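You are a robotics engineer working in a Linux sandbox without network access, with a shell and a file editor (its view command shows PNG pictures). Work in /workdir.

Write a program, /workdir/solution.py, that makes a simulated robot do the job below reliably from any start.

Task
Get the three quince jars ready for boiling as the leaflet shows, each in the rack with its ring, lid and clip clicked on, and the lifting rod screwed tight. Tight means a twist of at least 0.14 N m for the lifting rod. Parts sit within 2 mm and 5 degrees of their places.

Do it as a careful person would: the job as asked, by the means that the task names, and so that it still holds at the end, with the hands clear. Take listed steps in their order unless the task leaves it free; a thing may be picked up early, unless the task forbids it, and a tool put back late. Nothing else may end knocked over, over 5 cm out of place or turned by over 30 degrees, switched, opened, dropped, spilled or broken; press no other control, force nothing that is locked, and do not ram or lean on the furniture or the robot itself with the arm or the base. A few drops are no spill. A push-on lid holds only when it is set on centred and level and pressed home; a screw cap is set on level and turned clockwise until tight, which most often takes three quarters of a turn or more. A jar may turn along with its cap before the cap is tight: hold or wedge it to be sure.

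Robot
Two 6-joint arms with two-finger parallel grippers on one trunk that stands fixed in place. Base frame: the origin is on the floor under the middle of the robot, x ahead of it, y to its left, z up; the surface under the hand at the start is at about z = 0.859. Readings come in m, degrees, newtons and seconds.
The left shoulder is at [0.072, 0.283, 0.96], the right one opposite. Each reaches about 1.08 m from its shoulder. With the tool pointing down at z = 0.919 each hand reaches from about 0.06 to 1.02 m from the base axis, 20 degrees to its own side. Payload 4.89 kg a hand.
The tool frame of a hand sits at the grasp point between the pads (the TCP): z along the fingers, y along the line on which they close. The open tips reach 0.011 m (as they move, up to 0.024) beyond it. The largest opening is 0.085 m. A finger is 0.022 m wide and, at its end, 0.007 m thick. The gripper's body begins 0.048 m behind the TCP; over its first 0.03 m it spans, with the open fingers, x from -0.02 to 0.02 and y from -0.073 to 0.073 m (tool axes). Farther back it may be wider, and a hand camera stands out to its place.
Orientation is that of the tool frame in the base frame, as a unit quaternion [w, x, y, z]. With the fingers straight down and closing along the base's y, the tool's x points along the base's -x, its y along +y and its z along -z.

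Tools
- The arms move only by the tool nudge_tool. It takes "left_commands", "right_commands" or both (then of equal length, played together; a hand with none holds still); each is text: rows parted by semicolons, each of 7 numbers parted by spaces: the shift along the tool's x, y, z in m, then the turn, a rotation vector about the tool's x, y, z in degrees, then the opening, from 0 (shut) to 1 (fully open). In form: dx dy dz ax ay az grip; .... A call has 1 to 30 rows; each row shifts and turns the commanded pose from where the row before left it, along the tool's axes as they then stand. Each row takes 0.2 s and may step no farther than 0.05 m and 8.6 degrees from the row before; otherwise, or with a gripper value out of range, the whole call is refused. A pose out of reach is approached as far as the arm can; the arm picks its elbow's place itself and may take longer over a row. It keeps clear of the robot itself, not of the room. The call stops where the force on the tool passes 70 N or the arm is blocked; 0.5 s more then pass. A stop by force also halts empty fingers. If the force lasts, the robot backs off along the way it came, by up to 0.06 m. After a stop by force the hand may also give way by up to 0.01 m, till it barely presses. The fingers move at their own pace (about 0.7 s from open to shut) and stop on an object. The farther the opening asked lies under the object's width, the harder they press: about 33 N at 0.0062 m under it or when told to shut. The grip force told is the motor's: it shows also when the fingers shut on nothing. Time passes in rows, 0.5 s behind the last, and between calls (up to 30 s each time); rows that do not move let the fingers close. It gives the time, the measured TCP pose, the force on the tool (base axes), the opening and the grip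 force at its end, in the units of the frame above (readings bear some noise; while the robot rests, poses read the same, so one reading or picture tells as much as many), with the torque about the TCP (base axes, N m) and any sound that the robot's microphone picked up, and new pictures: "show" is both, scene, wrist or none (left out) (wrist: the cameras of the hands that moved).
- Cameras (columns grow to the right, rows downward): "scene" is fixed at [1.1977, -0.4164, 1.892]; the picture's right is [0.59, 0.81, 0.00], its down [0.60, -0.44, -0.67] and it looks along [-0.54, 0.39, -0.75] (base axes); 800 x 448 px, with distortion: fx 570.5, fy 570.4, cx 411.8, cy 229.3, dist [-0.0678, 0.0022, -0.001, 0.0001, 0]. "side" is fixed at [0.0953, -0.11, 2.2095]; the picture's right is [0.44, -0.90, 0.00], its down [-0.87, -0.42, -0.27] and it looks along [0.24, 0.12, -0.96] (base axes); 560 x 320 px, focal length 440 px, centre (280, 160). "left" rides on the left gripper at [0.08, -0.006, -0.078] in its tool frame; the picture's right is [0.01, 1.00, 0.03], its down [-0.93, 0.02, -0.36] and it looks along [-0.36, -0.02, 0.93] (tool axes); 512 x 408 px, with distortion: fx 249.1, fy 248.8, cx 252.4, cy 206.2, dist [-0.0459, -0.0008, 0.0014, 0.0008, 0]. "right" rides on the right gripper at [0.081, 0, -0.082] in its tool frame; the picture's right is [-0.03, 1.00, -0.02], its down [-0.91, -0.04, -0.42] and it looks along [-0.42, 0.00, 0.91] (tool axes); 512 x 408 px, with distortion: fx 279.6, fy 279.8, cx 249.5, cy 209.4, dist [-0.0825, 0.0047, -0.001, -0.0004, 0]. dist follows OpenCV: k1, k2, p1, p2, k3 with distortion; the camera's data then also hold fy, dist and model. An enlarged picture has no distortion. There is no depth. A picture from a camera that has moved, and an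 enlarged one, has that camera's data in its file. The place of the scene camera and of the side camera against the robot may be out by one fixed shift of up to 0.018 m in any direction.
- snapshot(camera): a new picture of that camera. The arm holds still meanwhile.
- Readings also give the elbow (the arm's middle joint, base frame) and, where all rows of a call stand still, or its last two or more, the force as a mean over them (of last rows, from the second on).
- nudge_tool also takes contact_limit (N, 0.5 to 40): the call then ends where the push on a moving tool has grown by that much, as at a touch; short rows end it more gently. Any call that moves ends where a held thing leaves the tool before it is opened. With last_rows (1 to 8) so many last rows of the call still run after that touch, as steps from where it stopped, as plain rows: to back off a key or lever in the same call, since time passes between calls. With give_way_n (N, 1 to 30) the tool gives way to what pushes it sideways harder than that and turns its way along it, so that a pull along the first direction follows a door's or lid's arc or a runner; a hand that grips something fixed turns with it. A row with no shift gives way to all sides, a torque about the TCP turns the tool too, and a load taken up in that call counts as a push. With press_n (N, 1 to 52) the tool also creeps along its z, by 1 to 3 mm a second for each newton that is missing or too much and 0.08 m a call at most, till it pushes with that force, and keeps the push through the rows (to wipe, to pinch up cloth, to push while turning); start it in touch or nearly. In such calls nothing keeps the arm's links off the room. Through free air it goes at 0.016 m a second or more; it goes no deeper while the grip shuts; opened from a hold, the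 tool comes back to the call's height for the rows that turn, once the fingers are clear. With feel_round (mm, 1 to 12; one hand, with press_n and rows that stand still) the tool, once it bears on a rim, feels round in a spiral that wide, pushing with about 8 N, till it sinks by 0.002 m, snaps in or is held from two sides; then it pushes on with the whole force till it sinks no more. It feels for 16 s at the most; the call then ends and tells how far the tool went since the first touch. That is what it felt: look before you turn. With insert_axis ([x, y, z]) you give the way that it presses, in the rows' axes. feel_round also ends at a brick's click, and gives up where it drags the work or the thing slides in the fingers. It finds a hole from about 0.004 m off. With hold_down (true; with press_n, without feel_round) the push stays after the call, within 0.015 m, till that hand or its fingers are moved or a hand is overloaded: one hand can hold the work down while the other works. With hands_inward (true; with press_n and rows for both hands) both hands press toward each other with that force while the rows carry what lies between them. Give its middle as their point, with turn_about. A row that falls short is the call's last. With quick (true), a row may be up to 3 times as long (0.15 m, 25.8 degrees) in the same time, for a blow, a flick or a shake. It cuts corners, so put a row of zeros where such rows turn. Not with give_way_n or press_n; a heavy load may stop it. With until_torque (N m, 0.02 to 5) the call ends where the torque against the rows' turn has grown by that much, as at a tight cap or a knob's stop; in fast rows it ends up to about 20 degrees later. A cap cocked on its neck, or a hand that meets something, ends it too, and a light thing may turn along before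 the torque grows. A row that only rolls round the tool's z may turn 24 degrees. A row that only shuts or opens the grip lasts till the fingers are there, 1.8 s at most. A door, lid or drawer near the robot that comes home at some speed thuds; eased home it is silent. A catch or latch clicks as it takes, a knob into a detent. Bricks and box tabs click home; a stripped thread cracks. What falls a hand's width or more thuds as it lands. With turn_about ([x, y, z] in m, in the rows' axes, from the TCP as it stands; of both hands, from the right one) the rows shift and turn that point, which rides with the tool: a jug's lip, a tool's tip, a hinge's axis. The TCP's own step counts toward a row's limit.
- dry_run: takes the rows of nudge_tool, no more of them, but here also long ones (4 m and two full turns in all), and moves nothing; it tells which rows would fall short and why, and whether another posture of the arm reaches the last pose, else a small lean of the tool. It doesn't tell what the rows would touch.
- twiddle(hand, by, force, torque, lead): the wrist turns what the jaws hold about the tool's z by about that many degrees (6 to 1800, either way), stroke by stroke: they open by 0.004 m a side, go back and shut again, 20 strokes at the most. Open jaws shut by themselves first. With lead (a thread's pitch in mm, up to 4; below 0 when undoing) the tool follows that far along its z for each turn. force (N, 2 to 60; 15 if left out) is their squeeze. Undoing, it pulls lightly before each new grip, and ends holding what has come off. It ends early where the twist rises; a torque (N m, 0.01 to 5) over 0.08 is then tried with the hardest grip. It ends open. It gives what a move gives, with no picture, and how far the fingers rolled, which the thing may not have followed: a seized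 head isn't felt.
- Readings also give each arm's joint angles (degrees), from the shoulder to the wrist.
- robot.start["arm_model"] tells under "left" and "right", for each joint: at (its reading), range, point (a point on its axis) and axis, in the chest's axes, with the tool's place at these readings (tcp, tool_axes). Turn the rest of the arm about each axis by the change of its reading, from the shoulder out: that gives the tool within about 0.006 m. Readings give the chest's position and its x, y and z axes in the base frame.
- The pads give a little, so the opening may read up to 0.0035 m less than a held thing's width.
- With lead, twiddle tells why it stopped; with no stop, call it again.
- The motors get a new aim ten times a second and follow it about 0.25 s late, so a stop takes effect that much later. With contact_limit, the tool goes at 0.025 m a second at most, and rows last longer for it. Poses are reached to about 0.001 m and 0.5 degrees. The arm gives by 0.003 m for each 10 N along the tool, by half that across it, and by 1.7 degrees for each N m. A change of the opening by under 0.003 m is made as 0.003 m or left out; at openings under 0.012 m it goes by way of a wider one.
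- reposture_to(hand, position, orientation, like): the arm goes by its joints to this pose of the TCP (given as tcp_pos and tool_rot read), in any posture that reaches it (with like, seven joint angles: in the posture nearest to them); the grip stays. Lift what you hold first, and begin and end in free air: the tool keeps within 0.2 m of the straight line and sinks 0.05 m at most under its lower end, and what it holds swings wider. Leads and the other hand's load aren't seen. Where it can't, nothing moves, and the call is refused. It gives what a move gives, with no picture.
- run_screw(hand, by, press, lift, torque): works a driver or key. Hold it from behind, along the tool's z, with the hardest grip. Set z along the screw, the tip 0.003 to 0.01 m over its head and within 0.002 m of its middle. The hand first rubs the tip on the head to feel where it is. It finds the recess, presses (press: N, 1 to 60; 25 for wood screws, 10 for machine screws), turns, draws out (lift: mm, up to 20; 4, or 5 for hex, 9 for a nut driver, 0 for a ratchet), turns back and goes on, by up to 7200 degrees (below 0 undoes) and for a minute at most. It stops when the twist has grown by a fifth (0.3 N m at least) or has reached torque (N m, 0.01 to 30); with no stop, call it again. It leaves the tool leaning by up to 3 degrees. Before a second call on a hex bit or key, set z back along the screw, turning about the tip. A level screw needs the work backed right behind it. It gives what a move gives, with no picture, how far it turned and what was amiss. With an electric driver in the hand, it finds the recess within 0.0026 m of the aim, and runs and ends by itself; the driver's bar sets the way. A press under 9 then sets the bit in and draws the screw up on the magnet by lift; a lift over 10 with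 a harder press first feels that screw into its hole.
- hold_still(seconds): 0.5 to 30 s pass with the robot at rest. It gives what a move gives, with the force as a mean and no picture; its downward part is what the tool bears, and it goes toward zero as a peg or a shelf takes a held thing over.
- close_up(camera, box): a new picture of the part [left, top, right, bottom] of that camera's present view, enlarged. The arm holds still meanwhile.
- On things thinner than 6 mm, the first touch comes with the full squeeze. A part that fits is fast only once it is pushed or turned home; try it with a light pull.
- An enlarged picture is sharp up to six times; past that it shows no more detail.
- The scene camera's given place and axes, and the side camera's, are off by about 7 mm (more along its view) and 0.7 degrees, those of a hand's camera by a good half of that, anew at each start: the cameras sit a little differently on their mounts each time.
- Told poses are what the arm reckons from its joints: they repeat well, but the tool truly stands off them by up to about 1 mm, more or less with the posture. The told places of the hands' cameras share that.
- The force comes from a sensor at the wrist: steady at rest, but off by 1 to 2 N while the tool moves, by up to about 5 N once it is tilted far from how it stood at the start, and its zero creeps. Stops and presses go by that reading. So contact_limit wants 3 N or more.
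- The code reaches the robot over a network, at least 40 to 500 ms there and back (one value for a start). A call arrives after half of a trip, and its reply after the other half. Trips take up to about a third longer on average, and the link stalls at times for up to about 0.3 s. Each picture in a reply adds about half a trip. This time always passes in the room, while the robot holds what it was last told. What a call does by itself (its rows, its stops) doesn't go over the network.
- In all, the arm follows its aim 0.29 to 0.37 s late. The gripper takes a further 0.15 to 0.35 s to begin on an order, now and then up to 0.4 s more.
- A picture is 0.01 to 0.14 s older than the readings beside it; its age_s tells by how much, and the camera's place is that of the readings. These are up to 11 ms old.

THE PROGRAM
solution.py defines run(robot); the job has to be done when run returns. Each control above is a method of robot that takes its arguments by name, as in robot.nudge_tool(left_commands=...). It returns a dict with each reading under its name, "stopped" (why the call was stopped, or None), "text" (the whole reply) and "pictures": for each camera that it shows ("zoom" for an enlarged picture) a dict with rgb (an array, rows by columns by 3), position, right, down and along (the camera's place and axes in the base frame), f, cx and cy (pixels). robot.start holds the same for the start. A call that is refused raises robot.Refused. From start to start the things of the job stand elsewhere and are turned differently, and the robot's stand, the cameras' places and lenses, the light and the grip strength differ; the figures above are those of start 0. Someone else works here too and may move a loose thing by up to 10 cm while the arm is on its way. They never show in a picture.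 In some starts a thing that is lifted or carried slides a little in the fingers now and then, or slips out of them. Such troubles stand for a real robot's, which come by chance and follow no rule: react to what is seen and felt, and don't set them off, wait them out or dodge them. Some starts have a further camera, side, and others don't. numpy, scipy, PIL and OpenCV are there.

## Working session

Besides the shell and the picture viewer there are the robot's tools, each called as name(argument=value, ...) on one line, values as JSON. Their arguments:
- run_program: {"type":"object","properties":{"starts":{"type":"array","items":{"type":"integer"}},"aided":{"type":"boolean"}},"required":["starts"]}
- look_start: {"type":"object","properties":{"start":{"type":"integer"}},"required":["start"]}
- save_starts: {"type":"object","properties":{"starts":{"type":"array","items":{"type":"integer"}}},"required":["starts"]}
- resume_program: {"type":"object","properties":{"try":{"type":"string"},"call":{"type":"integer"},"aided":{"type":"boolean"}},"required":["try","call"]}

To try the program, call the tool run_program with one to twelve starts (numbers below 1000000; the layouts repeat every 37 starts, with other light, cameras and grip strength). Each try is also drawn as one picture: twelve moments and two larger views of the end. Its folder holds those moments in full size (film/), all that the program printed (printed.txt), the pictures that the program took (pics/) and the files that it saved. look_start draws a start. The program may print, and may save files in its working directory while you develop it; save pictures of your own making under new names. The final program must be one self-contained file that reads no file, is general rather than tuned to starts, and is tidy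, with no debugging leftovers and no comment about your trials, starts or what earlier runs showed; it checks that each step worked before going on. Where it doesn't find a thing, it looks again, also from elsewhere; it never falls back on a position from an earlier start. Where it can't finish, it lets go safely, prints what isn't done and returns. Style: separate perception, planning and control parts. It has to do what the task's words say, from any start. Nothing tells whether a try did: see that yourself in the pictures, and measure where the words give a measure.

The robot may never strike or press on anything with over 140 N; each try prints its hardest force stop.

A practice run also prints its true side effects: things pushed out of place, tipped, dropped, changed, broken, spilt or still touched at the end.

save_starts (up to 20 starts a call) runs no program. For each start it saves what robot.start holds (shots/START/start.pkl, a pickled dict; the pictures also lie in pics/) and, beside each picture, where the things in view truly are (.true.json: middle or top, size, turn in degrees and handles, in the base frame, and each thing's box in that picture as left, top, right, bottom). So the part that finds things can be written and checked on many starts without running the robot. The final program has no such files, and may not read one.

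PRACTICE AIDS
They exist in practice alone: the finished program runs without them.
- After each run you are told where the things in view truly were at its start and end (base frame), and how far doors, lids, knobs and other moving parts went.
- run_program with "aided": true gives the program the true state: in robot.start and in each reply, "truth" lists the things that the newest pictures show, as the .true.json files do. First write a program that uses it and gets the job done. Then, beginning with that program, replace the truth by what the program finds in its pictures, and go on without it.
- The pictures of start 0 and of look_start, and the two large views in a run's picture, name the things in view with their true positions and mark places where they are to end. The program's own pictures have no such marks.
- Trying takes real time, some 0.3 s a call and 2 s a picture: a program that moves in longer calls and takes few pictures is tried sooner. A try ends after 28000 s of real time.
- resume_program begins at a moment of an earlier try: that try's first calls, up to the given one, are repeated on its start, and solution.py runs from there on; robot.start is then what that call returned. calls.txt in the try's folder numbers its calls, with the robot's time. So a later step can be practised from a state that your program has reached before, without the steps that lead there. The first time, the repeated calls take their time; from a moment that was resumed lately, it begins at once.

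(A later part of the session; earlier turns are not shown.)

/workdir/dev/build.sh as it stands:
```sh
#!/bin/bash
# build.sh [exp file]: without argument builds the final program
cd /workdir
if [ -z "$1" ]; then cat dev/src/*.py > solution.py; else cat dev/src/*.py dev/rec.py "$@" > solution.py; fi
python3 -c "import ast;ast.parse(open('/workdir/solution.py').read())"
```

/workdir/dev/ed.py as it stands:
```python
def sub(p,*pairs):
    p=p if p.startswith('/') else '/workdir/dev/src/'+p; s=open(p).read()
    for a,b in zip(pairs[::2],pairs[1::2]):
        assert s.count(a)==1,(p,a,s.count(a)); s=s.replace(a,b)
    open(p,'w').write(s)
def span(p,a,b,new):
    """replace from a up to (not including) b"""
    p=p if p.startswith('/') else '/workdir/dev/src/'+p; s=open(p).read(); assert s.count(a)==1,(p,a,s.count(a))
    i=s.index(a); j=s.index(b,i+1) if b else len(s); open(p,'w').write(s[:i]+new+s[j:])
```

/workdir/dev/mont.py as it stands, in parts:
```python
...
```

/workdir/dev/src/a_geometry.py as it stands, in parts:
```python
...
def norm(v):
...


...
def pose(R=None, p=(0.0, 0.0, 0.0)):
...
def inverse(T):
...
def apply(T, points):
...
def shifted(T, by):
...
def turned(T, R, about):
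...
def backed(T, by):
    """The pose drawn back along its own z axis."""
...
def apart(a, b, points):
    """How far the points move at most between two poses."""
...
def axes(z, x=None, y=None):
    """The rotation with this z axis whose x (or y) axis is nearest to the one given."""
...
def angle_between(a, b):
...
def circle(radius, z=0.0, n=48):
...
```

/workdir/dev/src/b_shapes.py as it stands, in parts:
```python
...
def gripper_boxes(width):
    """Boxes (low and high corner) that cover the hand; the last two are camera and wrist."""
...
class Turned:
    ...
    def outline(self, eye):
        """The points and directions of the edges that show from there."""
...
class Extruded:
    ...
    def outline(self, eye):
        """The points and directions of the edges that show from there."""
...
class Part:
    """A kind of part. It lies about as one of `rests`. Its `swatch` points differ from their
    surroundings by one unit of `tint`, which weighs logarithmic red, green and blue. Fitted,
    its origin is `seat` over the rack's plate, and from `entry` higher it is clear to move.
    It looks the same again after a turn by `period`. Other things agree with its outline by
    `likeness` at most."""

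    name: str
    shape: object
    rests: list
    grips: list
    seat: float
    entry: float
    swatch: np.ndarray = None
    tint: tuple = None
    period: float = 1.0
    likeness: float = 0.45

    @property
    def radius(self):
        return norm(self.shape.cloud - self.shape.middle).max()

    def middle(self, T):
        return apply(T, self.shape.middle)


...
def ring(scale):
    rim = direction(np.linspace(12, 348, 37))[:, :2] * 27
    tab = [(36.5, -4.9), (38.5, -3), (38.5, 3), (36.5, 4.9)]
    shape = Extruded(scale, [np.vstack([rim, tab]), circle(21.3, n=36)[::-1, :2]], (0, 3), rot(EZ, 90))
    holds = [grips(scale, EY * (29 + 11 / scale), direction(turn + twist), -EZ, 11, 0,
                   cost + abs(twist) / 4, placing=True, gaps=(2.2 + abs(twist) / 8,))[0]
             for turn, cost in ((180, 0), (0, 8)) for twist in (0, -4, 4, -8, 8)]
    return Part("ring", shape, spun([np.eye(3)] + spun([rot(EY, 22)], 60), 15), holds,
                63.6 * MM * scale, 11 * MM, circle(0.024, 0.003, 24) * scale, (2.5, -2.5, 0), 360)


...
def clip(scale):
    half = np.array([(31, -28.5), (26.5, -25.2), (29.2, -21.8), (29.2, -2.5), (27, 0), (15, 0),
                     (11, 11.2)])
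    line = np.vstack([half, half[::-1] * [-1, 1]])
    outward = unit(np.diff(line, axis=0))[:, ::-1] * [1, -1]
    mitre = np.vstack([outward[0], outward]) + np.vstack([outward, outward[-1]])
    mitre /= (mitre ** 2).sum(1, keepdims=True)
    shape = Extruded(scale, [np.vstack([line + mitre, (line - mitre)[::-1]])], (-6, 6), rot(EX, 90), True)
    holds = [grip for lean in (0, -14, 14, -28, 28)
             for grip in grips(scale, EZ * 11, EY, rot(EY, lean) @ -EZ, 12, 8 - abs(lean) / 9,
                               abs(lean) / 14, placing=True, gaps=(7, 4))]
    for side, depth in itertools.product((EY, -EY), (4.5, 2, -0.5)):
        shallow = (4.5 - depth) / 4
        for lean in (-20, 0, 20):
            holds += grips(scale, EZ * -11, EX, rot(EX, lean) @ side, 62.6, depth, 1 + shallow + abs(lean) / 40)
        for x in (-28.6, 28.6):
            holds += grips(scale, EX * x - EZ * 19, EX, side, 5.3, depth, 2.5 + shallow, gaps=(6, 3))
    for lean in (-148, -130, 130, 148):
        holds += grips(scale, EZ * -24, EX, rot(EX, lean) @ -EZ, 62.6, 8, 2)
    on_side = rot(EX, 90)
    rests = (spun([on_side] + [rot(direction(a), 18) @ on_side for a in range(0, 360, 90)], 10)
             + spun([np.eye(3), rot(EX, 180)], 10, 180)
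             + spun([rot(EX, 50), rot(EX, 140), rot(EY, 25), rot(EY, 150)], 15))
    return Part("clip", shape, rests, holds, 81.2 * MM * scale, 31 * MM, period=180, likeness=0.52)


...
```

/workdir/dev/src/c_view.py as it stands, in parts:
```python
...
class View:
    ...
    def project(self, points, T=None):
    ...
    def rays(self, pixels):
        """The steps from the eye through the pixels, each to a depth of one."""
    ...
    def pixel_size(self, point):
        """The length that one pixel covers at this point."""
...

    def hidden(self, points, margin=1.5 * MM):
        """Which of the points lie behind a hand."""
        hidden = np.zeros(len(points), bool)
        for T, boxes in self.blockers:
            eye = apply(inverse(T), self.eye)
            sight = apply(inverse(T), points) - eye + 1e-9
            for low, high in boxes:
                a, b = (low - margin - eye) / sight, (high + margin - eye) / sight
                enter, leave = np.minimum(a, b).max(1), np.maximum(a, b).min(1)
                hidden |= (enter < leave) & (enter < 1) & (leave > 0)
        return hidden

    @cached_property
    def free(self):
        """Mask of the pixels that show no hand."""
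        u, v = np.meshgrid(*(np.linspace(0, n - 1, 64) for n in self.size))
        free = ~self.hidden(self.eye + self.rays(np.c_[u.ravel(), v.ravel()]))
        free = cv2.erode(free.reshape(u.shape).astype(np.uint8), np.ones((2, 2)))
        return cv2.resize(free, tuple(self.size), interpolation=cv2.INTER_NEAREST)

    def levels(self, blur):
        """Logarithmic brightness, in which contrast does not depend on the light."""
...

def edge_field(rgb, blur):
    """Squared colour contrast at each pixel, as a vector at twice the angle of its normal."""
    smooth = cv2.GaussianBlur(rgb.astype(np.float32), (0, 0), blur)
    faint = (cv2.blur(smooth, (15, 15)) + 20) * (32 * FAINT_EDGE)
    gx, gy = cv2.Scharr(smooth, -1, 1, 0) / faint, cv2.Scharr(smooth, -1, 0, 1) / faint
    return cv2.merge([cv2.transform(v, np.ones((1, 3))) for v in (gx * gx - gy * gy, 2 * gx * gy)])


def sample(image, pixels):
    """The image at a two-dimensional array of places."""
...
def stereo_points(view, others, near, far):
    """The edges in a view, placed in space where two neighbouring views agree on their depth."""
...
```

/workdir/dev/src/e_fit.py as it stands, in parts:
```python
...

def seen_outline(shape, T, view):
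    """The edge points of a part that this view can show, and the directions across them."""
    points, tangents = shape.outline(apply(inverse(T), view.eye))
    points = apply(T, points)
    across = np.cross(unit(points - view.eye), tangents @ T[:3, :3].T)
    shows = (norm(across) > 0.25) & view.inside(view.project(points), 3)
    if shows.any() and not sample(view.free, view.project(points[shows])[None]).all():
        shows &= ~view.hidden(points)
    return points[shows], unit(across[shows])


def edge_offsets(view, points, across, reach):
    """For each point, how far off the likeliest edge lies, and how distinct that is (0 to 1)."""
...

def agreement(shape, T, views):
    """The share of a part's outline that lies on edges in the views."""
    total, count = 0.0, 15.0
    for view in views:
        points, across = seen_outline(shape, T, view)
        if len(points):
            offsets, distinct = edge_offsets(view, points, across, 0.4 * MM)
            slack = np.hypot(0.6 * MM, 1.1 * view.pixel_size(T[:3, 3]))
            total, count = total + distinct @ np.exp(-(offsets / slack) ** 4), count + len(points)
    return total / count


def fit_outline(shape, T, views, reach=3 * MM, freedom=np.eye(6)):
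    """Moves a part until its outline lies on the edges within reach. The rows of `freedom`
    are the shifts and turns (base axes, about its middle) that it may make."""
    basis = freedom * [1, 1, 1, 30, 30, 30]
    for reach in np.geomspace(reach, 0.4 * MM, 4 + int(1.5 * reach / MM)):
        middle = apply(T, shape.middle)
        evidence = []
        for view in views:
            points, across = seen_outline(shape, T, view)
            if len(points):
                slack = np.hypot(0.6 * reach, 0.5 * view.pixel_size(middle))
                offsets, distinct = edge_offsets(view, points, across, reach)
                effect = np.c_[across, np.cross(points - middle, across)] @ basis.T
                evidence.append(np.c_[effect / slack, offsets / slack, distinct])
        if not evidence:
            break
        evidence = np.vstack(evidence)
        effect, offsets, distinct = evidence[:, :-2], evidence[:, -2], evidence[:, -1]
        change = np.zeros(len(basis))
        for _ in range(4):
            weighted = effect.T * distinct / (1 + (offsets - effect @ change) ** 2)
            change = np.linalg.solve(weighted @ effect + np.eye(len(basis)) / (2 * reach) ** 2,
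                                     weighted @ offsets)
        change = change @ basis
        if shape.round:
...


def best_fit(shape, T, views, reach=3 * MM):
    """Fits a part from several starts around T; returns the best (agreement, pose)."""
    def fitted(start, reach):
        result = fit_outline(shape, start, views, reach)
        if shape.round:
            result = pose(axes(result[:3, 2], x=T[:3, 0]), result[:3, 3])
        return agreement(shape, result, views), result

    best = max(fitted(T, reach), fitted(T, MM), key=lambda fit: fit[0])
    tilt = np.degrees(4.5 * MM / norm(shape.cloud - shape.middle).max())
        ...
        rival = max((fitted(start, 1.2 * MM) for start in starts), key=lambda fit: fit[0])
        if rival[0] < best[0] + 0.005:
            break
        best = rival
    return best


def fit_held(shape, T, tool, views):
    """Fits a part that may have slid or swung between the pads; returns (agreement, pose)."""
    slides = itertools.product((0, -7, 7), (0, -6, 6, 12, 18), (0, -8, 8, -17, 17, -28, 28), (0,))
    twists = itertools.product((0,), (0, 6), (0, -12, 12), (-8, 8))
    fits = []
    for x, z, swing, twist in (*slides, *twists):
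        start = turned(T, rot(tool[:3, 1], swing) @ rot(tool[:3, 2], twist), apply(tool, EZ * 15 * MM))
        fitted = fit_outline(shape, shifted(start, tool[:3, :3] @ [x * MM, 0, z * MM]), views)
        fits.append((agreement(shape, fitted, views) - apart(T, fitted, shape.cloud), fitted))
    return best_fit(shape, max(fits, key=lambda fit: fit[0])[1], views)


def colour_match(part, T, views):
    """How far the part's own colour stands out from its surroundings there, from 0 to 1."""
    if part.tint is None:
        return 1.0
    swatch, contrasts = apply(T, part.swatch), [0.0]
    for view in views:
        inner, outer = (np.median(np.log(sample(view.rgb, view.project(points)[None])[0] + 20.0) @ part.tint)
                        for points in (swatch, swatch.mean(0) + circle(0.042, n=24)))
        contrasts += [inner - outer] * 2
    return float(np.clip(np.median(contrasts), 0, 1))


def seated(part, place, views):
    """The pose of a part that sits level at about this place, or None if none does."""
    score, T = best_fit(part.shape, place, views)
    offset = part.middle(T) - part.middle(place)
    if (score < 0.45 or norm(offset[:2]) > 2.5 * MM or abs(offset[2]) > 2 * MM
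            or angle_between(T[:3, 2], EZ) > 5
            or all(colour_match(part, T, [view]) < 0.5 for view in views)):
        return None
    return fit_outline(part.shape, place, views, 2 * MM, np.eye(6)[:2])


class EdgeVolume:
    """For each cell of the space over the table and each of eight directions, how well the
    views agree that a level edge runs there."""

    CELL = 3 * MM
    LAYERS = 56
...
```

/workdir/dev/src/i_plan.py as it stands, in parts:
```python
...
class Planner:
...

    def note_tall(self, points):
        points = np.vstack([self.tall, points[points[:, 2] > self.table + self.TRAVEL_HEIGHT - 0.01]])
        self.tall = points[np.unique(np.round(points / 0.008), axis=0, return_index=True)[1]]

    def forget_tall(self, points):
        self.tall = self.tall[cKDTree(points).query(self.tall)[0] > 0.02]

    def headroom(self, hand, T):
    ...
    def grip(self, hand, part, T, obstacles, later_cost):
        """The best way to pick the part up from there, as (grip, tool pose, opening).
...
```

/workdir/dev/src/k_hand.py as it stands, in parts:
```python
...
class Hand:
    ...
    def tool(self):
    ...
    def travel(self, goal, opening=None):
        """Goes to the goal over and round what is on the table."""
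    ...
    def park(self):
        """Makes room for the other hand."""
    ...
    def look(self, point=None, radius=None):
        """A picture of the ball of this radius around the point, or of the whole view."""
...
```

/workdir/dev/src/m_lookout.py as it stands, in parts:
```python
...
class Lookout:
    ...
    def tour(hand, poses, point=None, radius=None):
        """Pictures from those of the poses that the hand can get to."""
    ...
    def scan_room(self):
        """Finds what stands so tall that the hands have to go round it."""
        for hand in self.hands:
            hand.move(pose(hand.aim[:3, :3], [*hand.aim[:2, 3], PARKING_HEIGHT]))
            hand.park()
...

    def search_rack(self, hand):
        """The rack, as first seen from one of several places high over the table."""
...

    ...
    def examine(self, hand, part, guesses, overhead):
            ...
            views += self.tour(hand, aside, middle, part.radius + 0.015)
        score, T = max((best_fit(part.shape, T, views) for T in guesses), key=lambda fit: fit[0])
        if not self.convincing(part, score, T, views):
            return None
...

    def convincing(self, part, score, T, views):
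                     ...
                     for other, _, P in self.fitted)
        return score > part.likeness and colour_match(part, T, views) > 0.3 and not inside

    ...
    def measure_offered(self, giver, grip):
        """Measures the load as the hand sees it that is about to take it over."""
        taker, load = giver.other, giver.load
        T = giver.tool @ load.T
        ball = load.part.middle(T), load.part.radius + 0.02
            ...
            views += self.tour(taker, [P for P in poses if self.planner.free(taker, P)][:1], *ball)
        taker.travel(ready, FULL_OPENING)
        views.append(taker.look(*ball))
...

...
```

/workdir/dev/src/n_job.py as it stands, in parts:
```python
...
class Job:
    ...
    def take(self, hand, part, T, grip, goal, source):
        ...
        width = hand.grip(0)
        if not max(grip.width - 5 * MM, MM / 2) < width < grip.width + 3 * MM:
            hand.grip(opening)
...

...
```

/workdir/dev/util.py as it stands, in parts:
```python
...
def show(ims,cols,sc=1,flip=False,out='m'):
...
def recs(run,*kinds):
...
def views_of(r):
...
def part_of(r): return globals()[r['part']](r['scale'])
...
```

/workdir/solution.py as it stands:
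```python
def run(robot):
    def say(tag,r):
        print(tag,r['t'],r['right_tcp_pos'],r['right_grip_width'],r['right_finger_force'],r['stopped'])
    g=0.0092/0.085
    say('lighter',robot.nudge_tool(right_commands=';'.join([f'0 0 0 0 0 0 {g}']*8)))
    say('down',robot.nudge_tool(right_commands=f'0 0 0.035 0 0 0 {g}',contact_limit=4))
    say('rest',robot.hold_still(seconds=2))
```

View /workdir/view/m.png

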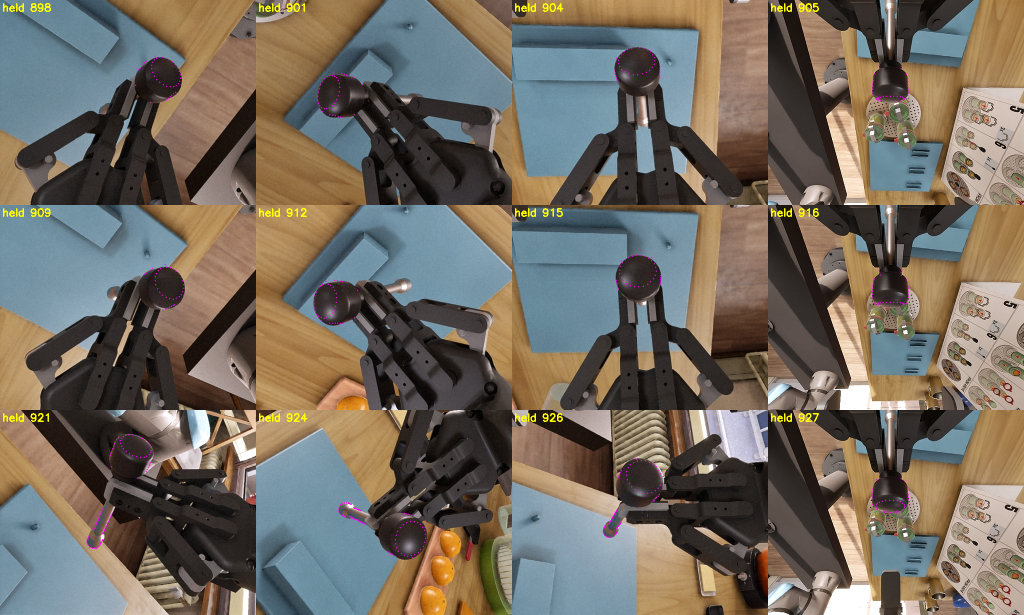

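```bash
cd /workdir
python3 - <<'E'
import sys; sys.path.insert(0,'dev')
from ed import *
span('e_fit.py','def agreement(','def fit_outline(','''def matched_edges(shape, T, views):
    """How many points of a part's outline lie on edges in the views, and how many show at all."""
    matched = shown = 0.0
    for view in views:
        points, across = seen_outline(shape, T, view)
        if len(points):
            offsets, distinct = edge_offsets(view, points, across, 0.4 * MM)
            slack = np.hypot(0.6 * MM, 1.1 * view.pixel_size(T[:3, 3]))
            matched += distinct @ np.exp(-(offsets / slack) ** 4)
            shown += len(points)
    return matched, shown


def agreement(shape, T, views):
    """The share of a part's outline that lies on edges in the views."""
    matched, shown = matched_edges(shape, T, views)
    return matched / (shown + 15)


def evidence(shape, T, views):
    """How many more points of the outline lie on edges than chance would put there."""
    matched, shown = matched_edges(shape, T, views)
    return matched - CHANCE * shown


''')
sub('e_fit.py','''def seen_outline(shape, T, view):''','''CHANCE = 0.3


def seen_outline(shape, T, view):''',
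'''        evidence = []
        for view''','''        equations = []
        for view''','evidence.append(np.c_','equations.append(np.c_','''        if not evidence:
            break
        evidence = np.vstack(evidence)
        effect, offsets, distinct = evidence[:, :-2], evidence[:, -2], evidence[:, -1]''','''        if not equations:
            break
        equations = np.vstack(equations)
        effect, offsets, distinct = equations[:, :-2], equations[:, -2], equations[:, -1]''',
'''        return agreement(shape, result, views), result

    best =''','''        return evidence(shape, result, views), result

    best =''','''        if rival[0] < best[0] + 0.005:
            break
        best = rival
    return best
''','''        if rival[0] < best[0] + max(0.015 * best[0], 1):
            break
        best = rival
    return agreement(shape, best[1], views), best[1]
''')
span('e_fit.py','def fit_held(','def seated(','''def fit_held(shape, T, tool, views):
    """Fits a part that may have slid or swung between the pads; returns (agreement, pose)."""
    def best_of(*changes):
        fits = []
        for x, z, swing, twist in changes:
            R = rot(tool[:3, 1], swing) @ rot(tool[:3, 2], twist)
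            start = shifted(turned(T, R, apply(tool, EZ * 15 * MM)), tool[:3, :3] @ [x, 0, z] * MM)
            fitted = unspun(shape, fit_outline(shape, start, views), T)
            fits.append((evidence(shape, fitted, views) - 200 * apart(T, fitted, shape.cloud), fitted))
        return best_fit(shape, max(fits, key=lambda fit: fit[0])[1], views)

    near = best_of(*itertools.product((0, -7, 7), (0, -6, 6, 12, 18), (0, -8, 8, -17, 17, -28, 28), [0]),
                   *itertools.product([0], (0, 6), (0, -12, 12), (-8, 8)))
    if all(evidence(shape, near[1], [view]) >= 0 for view in views):
        return near
    swings = [side * swing for swing in range(40, 91, 10) for side in (1, -1)]
    far = best_of(*itertools.product((0, -7, 7, -14, 14), (-6, 0, 6, 12), swings, [0]))
    return max(near, far, key=lambda fit: evidence(shape, fit[1], views))


def colour_match(part, T, views, swatch=None):
    """How far the part's own colour stands out from its surroundings there, from 0 to 1."""
    def tint(view, points):
        return np.median(np.log(sample(view.rgb, view.project(points)[None])[0] + 20.0) @ part.tint)

    if part.tint is None:
        return 1.0
    inner = apply(T, part.swatch if swatch is None else swatch)
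    outer = apply(T, part.swatch.mean(0)) + circle(0.042, n=24)
    contrasts = [tint(view, inner) - tint(view, outer) for view in views]
    return float(np.clip(np.median([0.0] + 2 * contrasts), 0, 1))


def tab_shows(part, T, views):
    return part.tab is None or colour_match(part, T, views, part.tab) > 0.6


def turned_to_tab(part, T, views):
    """The pose, turned about the part's axis till the tab lies where its colour shows."""
    if tab_shows(part, T, views):
        return T
    poses = [T @ pose(rot(EZ, turn)) for turn in range(0, 360, 4)]
    matches = [colour_match(part, P, views, part.tab) for P in poses]
    return poses[ndimage.gaussian_filter1d(matches, 2, mode="wrap").argmax()]


''')
sub('e_fit.py','''def best_fit(shape''','''def unspun(shape, T, model):
    """The pose, for a round part spun about its axis to be as like the model as it can."""
    return pose(axes(T[:3, 2], x=model[:3, 0]), T[:3, 3]) if shape.round else T


def best_fit(shape''','''        result = fit_outline(shape, start, views, reach)
        if shape.round:
            result = pose(axes(result[:3, 2], x=T[:3, 0]), result[:3, 3])
''','''        result = unspun(shape, fit_outline(shape, start, views, reach), T)
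''')
sub('b_shapes.py','''    likeness: float = 0.45
''','''    likeness: float = 0.45
    tab: np.ndarray = None
''','''    `likeness` at most."""''','''    `likeness` at most. `tab` are points on its tab, if it has one."""''',
'''circle(0.024, 0.003, 24) * scale, (2.5, -2.5, 0), 360)''','''circle(0.024, 0.003, 24) * scale, (2.5, -2.5, 0), 360,
                tab=np.array([(x, y, 3) for x in (-2.5, 0, 2.5) for y in (30, 32.5, 35)]) * MM * scale)''',
'''EX, side, 5.3, depth, 2.5 + shallow, gaps=(6, 3))''','''EX, side, 3.2, depth, 2.5 + shallow, gaps=(7, 4))''')
sub('m_lookout.py','''        score, T = max((best_fit(part.shape, T, views) for T in guesses), key=lambda fit: fit[0])
''','''        fits = [best_fit(part.shape, turned_to_tab(part, T, views), views) for T in guesses]
        score, T = max(fits, key=lambda fit: fit[0])
''','''        return score > part.likeness and colour_match(part, T, views) > 0.3 and not inside''',
'''        return (score > part.likeness and colour_match(part, T, views) > 0.3
                and tab_shows(part, T, views) and not inside)''')
sub('n_job.py','''        if not max(grip.width - 5 * MM, MM / 2) < width < grip.width + 3 * MM:''','''        if not 0.95 * grip.width - MM < width < grip.width + 3 * MM:''')
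E
cat > dev/t_held2.py <<'E'
import sys; sys.path.insert(0,'/workdir/dev')
from util import *
import collections; cv2.setNumThreads(1)
D=collections.defaultdict(list)
def tilt_err(p,T,t): return abs(angle_between(T[:3,2],EZ)-t['tilt'])
for run in sorted(sum((glob.glob('/workdir/runs/'+a) for a in sys.argv[2:]),[])):
    for r in recs(run.split('/')[-1],sys.argv[1]):
        if not r['true']: continue
        p=part_of(r); e=norm(p.middle(r['T'])-r['true']['centre'])/MM; V=views_of(r)
        if sys.argv[1]=='held': s,T=fit_held(p.shape,r['T0'],r['tool'],V)
        else: s,T=best_fit(p.shape,turned_to_tab(p,r['T'],V),V)
        e2=norm(p.middle(T)-r['true']['centre'])/MM; D[p.name].append((e,e2,tilt_err(p,r['T'],r['true']),tilt_err(p,T,r['true'])))
        ev=[evidence(p.shape,T,[v]) for v in V]
        if max(e,e2)>2.6 or min(ev)<0 or max(D[p.name][-1][2:])>4: print(run[-11:],r['n'],p.name,f"{e:.1f} -> {e2:.1f} s {s:.2f}",np.round(D[p.name][-1][2:]),np.round(ev),flush=True)
for k,v in D.items(): print(k,len(v),np.percentile(v,[50,90,100],axis=0).T.round(1).tolist())
E
(time python3 dev/t_held2.py held '022_start1[2-6]') > /tmp/a.txt 2>&1 & (python3 dev/t_held2.py held '022_start1[7-9]' '021_start[45]' > /tmp/b.txt 2>&1); wait; cat /tmp/a.txt /tmp/b.txt
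```

```text
Still running in the background as job /tmp/bash_jobs.1000/25900b571daf (pid 8034).
```

```bash
cat /tmp/a.txt /tmp/b.txt
```

```text
022_start12 506 lid 1.2 -> 14.2 s 0.62 [0. 3.] [46. 21.]
022_start12 897 rod 1.1 -> 4.3 s 0.66 [0. 1.] [37. 39.]
022_start14 905 rod 12.5 -> 10.3 s 0.57 [14. 12.] [ 9. 13. 17. 16.]
022_start14 916 rod 16.1 -> 9.6 s 0.54 [18. 11.] [ 8. 13. 11. 17.]
jar 37 [[1.1, 1.8, 2.1], [1.1, 1.8, 2.1], [0.3, 0.6, 1.5], [0.3, 0.6, 1.4]]
ring 24 [[1.5, 1.8, 2.4], [1.5, 1.8, 2.4], [0.7, 2.1, 3.7], [0.7, 2.1, 3.8]]
lid 48 [[1.1, 1.7, 1.9], [1.1, 1.7, 14.2], [0.4, 0.7, 0.8], [0.4, 0.7, 3.2]]
clip 35 [[1.1, 1.8, 2.3], [1.1, 1.8, 2.3], [0.3, 0.6, 0.9], [0.3, 0.6, 0.9]]
rod 14 [[1.4, 9.4, 16.1], [1.4, 8.0, 10.3], [0.4, 10.0, 17.6], [0.5, 8.1, 11.6]]

real	10m40.936s
user	10m29.265s
sys	0m1.332s
/021_start4 769 lid 0.7 -> 16.2 s 0.61 [0. 2.] [45. 22.]
/021_start4 855 lid 0.7 -> 16.0 s 0.62 [0. 2.] [46. 22.]
/021_start4 896 lid 0.3 -> 16.0 s 0.61 [0. 2.] [45. 23.]
/021_start5 948 rod 1.1 -> 4.4 s 0.66 [1. 0.] [40. 36.]
022_start19 467 ring 1.2 -> 1.2 s 0.76 [175. 175.] [72. 23.]
022_start19 475 ring 0.9 -> 0.9 s 0.83 [177. 177.] [69. 40.]
022_start19 569 lid 4.7 -> 1.3 s 0.75 [49.  1.] [54.  4.]
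022_start19 582 lid 6.8 -> 0.8 s 0.72 [43.  0.] [54.  5. 21.]
022_start19 646 lid 1.9 -> 1.8 s 0.66 [180. 180.] [42. 16.]
022_start19 653 lid 1.8 -> 1.8 s 0.68 [179. 179.] [45. 22.]
022_start19 659 lid 1.7 -> 1.7 s 0.71 [179. 179.] [47. 21.]
022_start19 672 lid 1.6 -> 1.6 s 0.68 [180. 180.] [40. 21. 25.]
022_start19 682 lid 1.6 -> 1.6 s 0.70 [178. 178.] [48. 22. 21.]
022_start19 692 lid 1.7 -> 1.7 s 0.70 [179. 179.] [47. 22. 22.]
022_start19 726 lid 1.9 -> 1.7 s 0.65 [178. 178.] [39. 21.]
022_start19 733 lid 1.7 -> 1.7 s 0.69 [177. 177.] [46. 21.]
022_start19 739 lid 1.7 -> 1.7 s 0.65 [179. 179.] [47. 16.]
022_start19 745 lid 1.8 -> 1.9 s 0.68 [179. 179.] [45. 21.]
022_start19 751 lid 1.4 -> 1.4 s 0.66 [179. 179.] [46. 18.]
022_start19 762 lid 1.6 -> 1.6 s 0.66 [178. 178.] [37. 20. 25.]
022_start19 772 lid 2.1 -> 2.1 s 0.71 [180. 180.] [49. 15. 24.]
022_start19 782 lid 1.9 -> 1.9 s 0.72 [180. 180.] [46. 20. 27.]
jar 44 [[0.7, 1.3, 1.6], [0.7, 1.2, 1.6], [0.3, 0.5, 0.6], [0.3, 0.5, 0.6]]
ring 26 [[1.1, 1.7, 2.0], [1.1, 1.7, 2.0], [0.8, 2.6, 176.8], [0.8, 2.5, 176.8]]
lid 57 [[0.9, 1.8, 6.8], [1.0, 1.8, 16.2], [0.5, 179.0, 179.9], [0.5, 179.0, 180.0]]
clip 18 [[0.9, 1.5, 1.8], [0.9, 1.5, 1.8], [0.2, 0.4, 0.6], [0.2, 0.4, 0.6]]
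rod 6 [[0.9, 1.3, 1.5], [0.9, 2.9, 4.4], [0.4, 1.3, 1.9], [0.3, 1.1, 1.9]]
```

```bash
cd /workdir && python3 - <<'E'
import sys; sys.path.insert(0,'dev')
from ed import *
span('e_fit.py','def matched_edges(','def fit_outline(','''def agreement(shape, T, views):
    """The share of a part's outline that lies on edges in the views."""
    total, count = 0.0, 15.0
    for view in views:
        points, across = seen_outline(shape, T, view)
        if len(points):
            offsets, distinct = edge_offsets(view, points, across, 0.4 * MM)
            slack = np.hypot(0.6 * MM, 1.1 * view.pixel_size(T[:3, 3]))
            total, count = total + distinct @ np.exp(-(offsets / slack) ** 4), count + len(points)
    return total / count


''')
sub('e_fit.py','''CHANCE = 0.3


''','','return evidence(shape, result, views), result','return agreement(shape, result, views), result',
'''        if rival[0] < best[0] + max(0.015 * best[0], 1):
            break
        best = rival
    return agreement(shape, best[1], views), best[1]
''','''        if rival[0] < best[0] + 0.005:
            break
        best = rival
    return best
''','evidence(shape, fitted, views) - 200 * apart(','agreement(shape, fitted, views) - 3 * apart(',
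'all(evidence(shape, near[1], [view]) >= 0 for view in views)','all(agreement(shape, near[1], [view]) > 0.3 for view in views)',
'max(near, far, key=lambda fit: evidence(shape, fit[1], views))','far if far[0] > near[0] + 0.1 else near')
E
cat > /tmp/t.py <<'E'
import sys; sys.path.insert(0,'/workdir/dev')
from util import *
for run,ns in (('022_start14',(905,916,927)),('022_start19',(569,582))):
  for r in recs(run,'held'):
    if r['n'] in ns:
        p=part_of(r); V=views_of(r); err=lambda T:np.round(norm(p.middle(T)-r['true']['centre'])/MM,1)
        T=fit_outline(p.shape,r['T0'],V); s,T2=best_fit(p.shape,T,V); s3,T3=fit_held(p.shape,r['T0'],r['tool'],V)
        print(r['n'],err(r['T0']),'|',agreement(p.shape,T,V).round(2),err(T),[len(seen_outline(p.shape,T,v)[0]) for v in V],'|',s.round(2),err(T2),'|',s3.round(2),err(T3),[len(seen_outline(p.shape,T3,v)[0]) for v in V],np.round([agreement(p.shape,T3,[v]) for v in V],2))
E
python3 /tmp/t.py
```

```text
905 1.4 | 0.43 12.4 [53, 49, 30, 53] | 0.45 12.8 | 0.57 15.4 [42, 44, 42, 39] [0.41 0.44 0.5  0.49]
916 11.9 | 0.53 14.7 [40, 42, 41, 40] | 0.54 8.9 | 0.54 10.7 [43, 42, 38, 43] [0.36 0.43 0.42 0.5 ]
927 16.7 | 0.38 16.2 [95, 60, 61, 37] | 0.41 15.2 | 0.69 1.9 [95, 88, 89, 48] [0.66 0.6  0.62 0.49]
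569 2.3 | 0.52 6.4 [90, 28] | 0.52 6.4 | 0.76 0.8 [95, 7] [0.74 0.29]
582 5.3 | 0.37 5.4 [97, 49, 53] | 0.39 5.8 | 0.72 0.8 [98, 10, 57] [0.74 0.33 0.53]
```

```bash
cd /workdir && cat > /tmp/t.py <<'E'
import sys; sys.path.insert(0,'/workdir/dev')
from util import *
for run in sorted(glob.glob('runs/02[2]_*')):
  for r in recs(run[5:],'held'):
    if r['part']=='rod' and len(r['views'])>2:
        p=part_of(r); V=views_of(r); T=r['T0']; m=p.middle(T); out=[]
        for v in V[:-1]:
            pts=seen_outline(p.shape,T,v)[0]; out.append(int((apply(inverse(T),pts)[:,2]<.05).sum()))
        v=V[-2]; C=v.T.copy(); tool=v.blockers[0][0]; res=[]
        for sw in (-80,-65,-50,-35,35,50,65,80):
            v.T=turned(shifted(C,-.03*tool[:3,2]),rot(EZ,sw),m); v.blockers=v.blockers[-1:]
            pts=apply(T,p.shape.outline(apply(inverse(T),v.eye))[0]); pts=pts[~v.hidden(pts)]; res.append(int((apply(inverse(T),pts)[:,2]<.05).sum()))
        print(run[5:],r['n'],out,res,round(r['score'],2))
E
python3 /tmp/t.py
```

```text
022_start12 876 [0, 0, 3] [0, 0, 0, 0, 0, 0, 0, 0] 0.54
022_start13 812 [7, 19, 26] [22, 19, 20, 21, 27, 27, 28, 22] 0.67
022_start14 905 [0, 0, 12] [0, 0, 0, 0, 0, 0, 0, 0] 0.56
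022_start14 916 [0, 0, 2] [0, 0, 0, 0, 0, 0, 0, 0] 0.53
022_start14 927 [42, 19, 19] [44, 34, 19, 0, 42, 40, 43, 37] 0.68
022_start16 743 [8, 4] [23, 18, 8, 0, 23, 33, 34, 23] 0.56
022_start17 918 [0, 0, 12] [0, 0, 0, 0, 0, 0, 0, 0] 0.55
```

```bash
cd /workdir && python3 - <<'E'
import sys; sys.path.insert(0,'dev')
from ed import *
span('c_view.py','    def hidden(self','    @cached_property\n    def free','')
sub('c_view.py','~self.hidden(self.eye + self.rays(np.c_[u.ravel(), v.ravel()]))','~hidden(self.eye, self.blockers, self.eye + self.rays(np.c_[u.ravel(), v.ravel()]))',
'def edge_field(','''def hidden(eye, blockers, points, margin=1.5 * MM):
    """Which of the points lie behind the blockers, which are pairs of a pose and boxes."""
    behind = np.zeros(len(points), bool)
    for T, boxes in blockers:
        origin = apply(inverse(T), eye)
        sight = apply(inverse(T), points) - origin + 1e-9
        for low, high in boxes:
            a, b = (low - margin - origin) / sight, (high + margin - origin) / sight
            enter, leave = np.minimum(a, b).max(1), np.maximum(a, b).min(1)
            behind |= (enter < leave) & (enter < 1) & (leave > 0)
    return behind


def edge_field(''')
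sub('e_fit.py','~view.hidden(points)','~hidden(view.eye, view.blockers, points)')
span('m_lookout.py','        taker, load = giver.other, giver.load\n        T = giver.tool','        taker.travel(ready, FULL','''        def screened(P):
            fingers = giver.tool, gripper_boxes(giver.width)
            return hidden((P @ taker.mount)[:3, 3], [fingers], apply(T, load.part.shape.cloud)).mean()

        taker, load = giver.other, giver.load
        T = giver.tool @ load.T
        ball = load.part.middle(T), load.part.radius + 0.02
        ready, views = backed(T @ grip.T, 0.075), []
        for side in (1, -1):
            poses = [turned(backed(ready, 0.03) @ pose(rot(EZ, roll)), rot(EZ, side * swing), ball[0])
                     for roll in (0, -90, 90) for swing in (50, 35, 20)]
            poses = [P for P in poses if self.planner.free(taker, P)]
            ranks = np.argsort([screened(P) + 0.02 * rank for rank, P in enumerate(poses)])
            views += self.tour(taker, [poses[rank] for rank in ranks[:1]], *ball)
''')
E
cat > /tmp/t.py <<'E'
import sys; sys.path.insert(0,'/workdir/dev')
from util import *
for run in sorted(glob.glob('runs/02[2]_*')):
  for r in recs(run[5:],'held'):
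    if len(r['views'])>3:
        p=part_of(r); V=views_of(r); T=r['T0']; m=p.middle(T); out=[]
        v=V[-2]; tool=v.blockers[0][0]; mount=inverse(tool)@v.T
        for side in(1,-1):
            out.append([int(100*hidden((turned(backed(tool,.03)@pose(rot(EZ,roll)),rot(EZ,side*sw),m)@mount)[:3,3],v.blockers[-1:],apply(T,p.shape.cloud)).mean()) for roll in(0,-90,90) for sw in(50,35,20)])
        print(run[5:],r['n'],p.name,out,round(r['score'],2))
E
python3 /tmp/t.py
```

```text
022_start12 700 clip [[18, 8, 7, 19, 17, 16, 27, 25, 14], [24, 23, 20, 15, 14, 13, 23, 20, 10]] 0.78
022_start12 759 clip [[9, 9, 9, 9, 9, 9, 16, 16, 15], [13, 11, 11, 9, 9, 9, 16, 16, 15]] 0.76
022_start12 817 clip [[17, 8, 7, 20, 19, 16, 26, 24, 12], [26, 23, 22, 16, 15, 14, 23, 23, 10]] 0.75
022_start12 876 rod [[35, 34, 32, 34, 26, 21, 17, 20, 27], [35, 34, 27, 17, 21, 28, 32, 27, 20]] 0.54
022_start13 299 jar [[13, 10, 7, 9, 6, 7, 24, 17, 13], [13, 11, 9, 22, 14, 11, 8, 6, 8]] 0.77
022_start13 638 clip [[28, 12, 11, 29, 25, 24, 30, 28, 12], [26, 25, 25, 21, 19, 17, 23, 23, 16]] 0.78
022_start13 698 clip [[15, 6, 5, 16, 16, 14, 26, 24, 8], [26, 23, 16, 12, 12, 11, 23, 22, 15]] 0.79
022_start13 755 clip [[30, 13, 11, 31, 26, 23, 31, 26, 13], [27, 25, 25, 23, 18, 17, 24, 23, 20]] 0.78
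022_start13 812 rod [[16, 14, 12, 15, 15, 15, 22, 20, 16], [21, 20, 17, 15, 15, 13, 23, 22, 22]] 0.67
022_start14 247 jar [[14, 12, 9, 10, 8, 8, 23, 17, 13], [15, 13, 11, 24, 16, 13, 10, 8, 9]] 0.73
022_start14 258 jar [[15, 12, 9, 10, 9, 8, 24, 15, 13], [16, 13, 11, 23, 15, 13, 10, 8, 9]] 0.72
022_start14 321 jar [[16, 12, 11, 12, 11, 9, 12, 11, 10], [10, 8, 8, 13, 11, 10, 12, 11, 10]] 0.72
022_start14 722 clip [[15, 6, 7, 15, 14, 13, 23, 23, 14], [28, 26, 22, 18, 16, 14, 26, 22, 10]] 0.81
022_start14 781 clip [[13, 5, 6, 13, 13, 11, 21, 10, 9], [29, 28, 26, 17, 16, 12, 22, 13, 7]] 0.82
022_start14 844 clip [[15, 6, 8, 16, 15, 13, 23, 23, 10], [29, 27, 25, 19, 18, 15, 27, 24, 12]] 0.78
022_start14 905 rod [[45, 45, 40, 38, 40, 25, 16, 19, 23], [45, 45, 42, 16, 18, 22, 38, 40, 25]] 0.56
022_start14 916 rod [[46, 45, 42, 32, 43, 22, 18, 19, 22], [46, 45, 43, 18, 18, 22, 34, 42, 23]] 0.53
022_start14 927 rod [[22, 22, 25, 45, 45, 42, 16, 21, 32], [34, 43, 21, 46, 45, 43, 17, 22, 33]] 0.68
022_start16 591 clip [[17, 8, 7, 19, 18, 16, 27, 25, 14], [26, 24, 21, 16, 14, 14, 24, 24, 14]] 0.79
022_start16 649 clip [[15, 7, 8, 16, 15, 14, 23, 23, 20], [30, 27, 25, 19, 19, 18, 29, 27, 18]] 0.76
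022_start17 743 clip [[12, 12, 12, 12, 12, 12, 18, 18, 17], [18, 17, 15, 12, 12, 12, 18, 18, 17]] 0.72
022_start17 798 clip [[12, 12, 12, 12, 12, 12, 18, 17, 17], [18, 17, 13, 12, 12, 12, 17, 17, 17]] 0.75
022_start17 856 clip [[13, 3, 2, 15, 14, 11, 23, 21, 10], [24, 23, 21, 15, 14, 13, 23, 19, 3]] 0.74
022_start17 918 rod [[46, 45, 43, 38, 40, 26, 15, 18, 22], [46, 45, 40, 16, 19, 23, 35, 38, 24]] 0.55
022_start18 307 jar [[14, 12, 10, 10, 8, 8, 22, 15, 12], [13, 11, 8, 23, 16, 13, 10, 8, 8]] 0.8
```

```bash
cd /workdir && python3 - <<'E'
import sys; sys.path.insert(0,'dev')
from ed import *
sub('m_lookout.py','''                     for roll in (0, -90, 90) for swing in (50, 35, 20)]
            poses = [P for P in poses if self.planner.free(taker, P)]
            ranks = np.argsort([screened(P) + 0.02 * rank for rank, P in enumerate(poses)])
            views += self.tour(taker, [poses[rank] for rank in ranks[:1]], *ball)
''','''                     for swing in (50, 35, 20) for roll in (0, -90, 90)]
            poses = sorted((P for P in poses if self.planner.free(taker, P)), key=screened)
            views += self.tour(taker, poses[:1], *ball)
''','''apply(T, load.part.shape.cloud)).mean()
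''','''apply(T, load.part.shape.cloud)).mean() > 0.3
''')
E
cat > /tmp/t.py <<'E'
import sys; sys.path.insert(0,'/workdir/dev')
from util import *
ims=[]
for run in sorted(glob.glob('runs/02[12]_*'))[1:]:
    r=recs(run[5:],'state')[0]; P=r['tall']; n=cKDTree(P).query_ball_point(P,.03,return_length=True); keep=n>=6
    d=cKDTree(P[keep]).query(P[~keep])[0]; work=(P[:,0]<.75)&(abs(P[:,1])<.6)&(P[:,0]>.25)
    im=np.full((200,300,3),255,np.uint8)
    for p,k in zip(P,keep): cv2.circle(im,(int(150-p[1]*170),int(200-p[0]*170)),0 if k else 1,(0,0,0) if k else (255,0,0),-1)
    c=r['rack'][0][:3,3]; cv2.circle(im,(int(150-c[1]*170),int(200-c[0]*170)),15,(0,0,255),1); cv2.putText(im,run[14:],(3,195),0,.5,(0,0,0)); im[0]=0; im[:,0]=0; ims.append(im)
show(ims,4)
E
python3 /tmp/t.py
```

```text
(no output)
```

View /workdir/view/m.png

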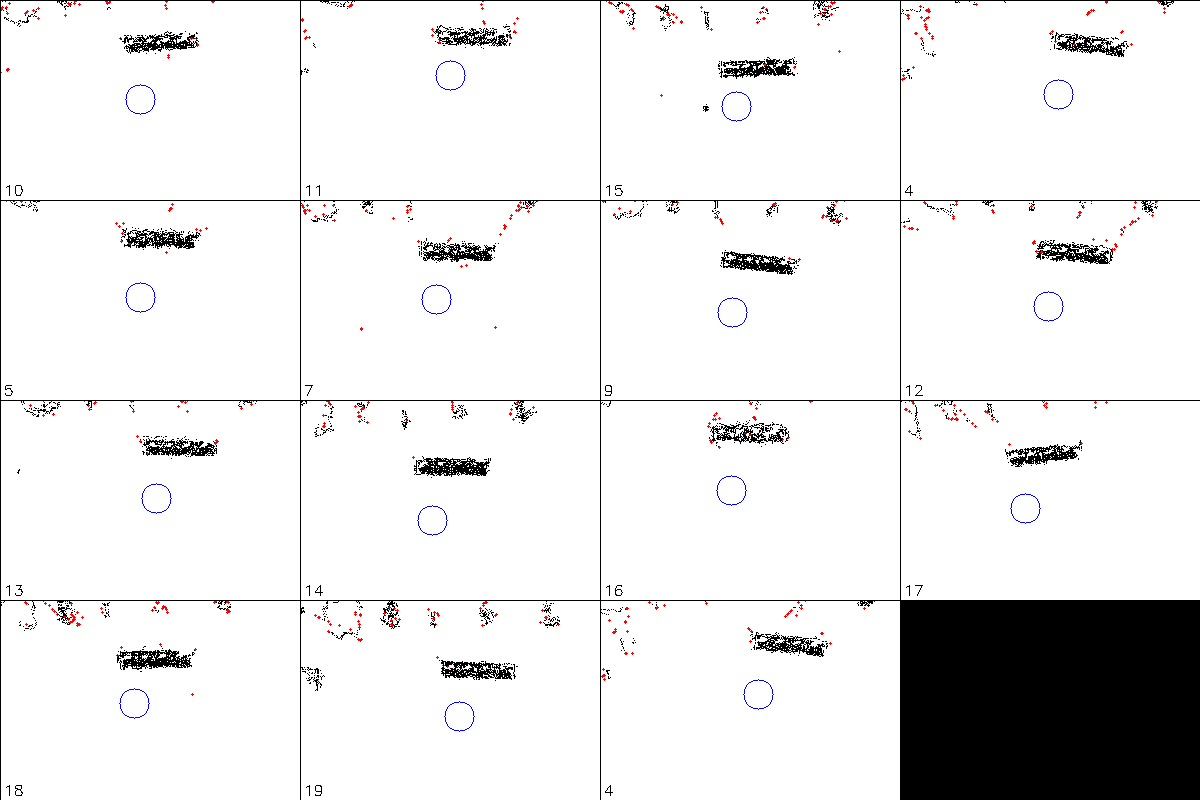

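```bash
cd /workdir && python3 - <<'E'
import sys; sys.path.insert(0,'dev')
from ed import *
span('i_plan.py','    def note_tall(','    def forget_tall','''    def note_tall(self, points):
        """Keeps the points that reach up to travelling height, but for stray ones."""
        points = points[points[:, 2] > self.table + self.TRAVEL_HEIGHT - 0.01]
        points = points[np.unique(np.round(points / 0.008), axis=0, return_index=True)[1]]
        self.tall = points[cKDTree(points).query_ball_point(points, 0.03, return_length=True) >= 7]

''')
span('m_lookout.py','''        for hand in self.hands:
            for pitch, y in''','    def search_rack','''        points = []
        for hand in self.hands:
            for pitch, y in ((48, 0.16), (0, 0.1), (0, 0.38)):
                views = []
                for dx, dy, dz in ((0.025, 0, 0.05), (0, 0, 0), (0, 0.06, 0)):
                    hand.travel(pose(rot(EY, -pitch) @ DOWN, [0.52 + dx, hand.side * (y + dy), PARKING_HEIGHT + dz]))
                    views.append(hand.look())
                points.append(stereo_points(views[1], views[::2], 0.18, 1.0))
                self.planner.note_tall(np.vstack(points))
            hand.park()

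''')
E
dev/build.sh dev/dbg.py && python3 -m pyflakes solution.py 2>&1 | head
```

```text
python3.13: No module named pyflakes
```

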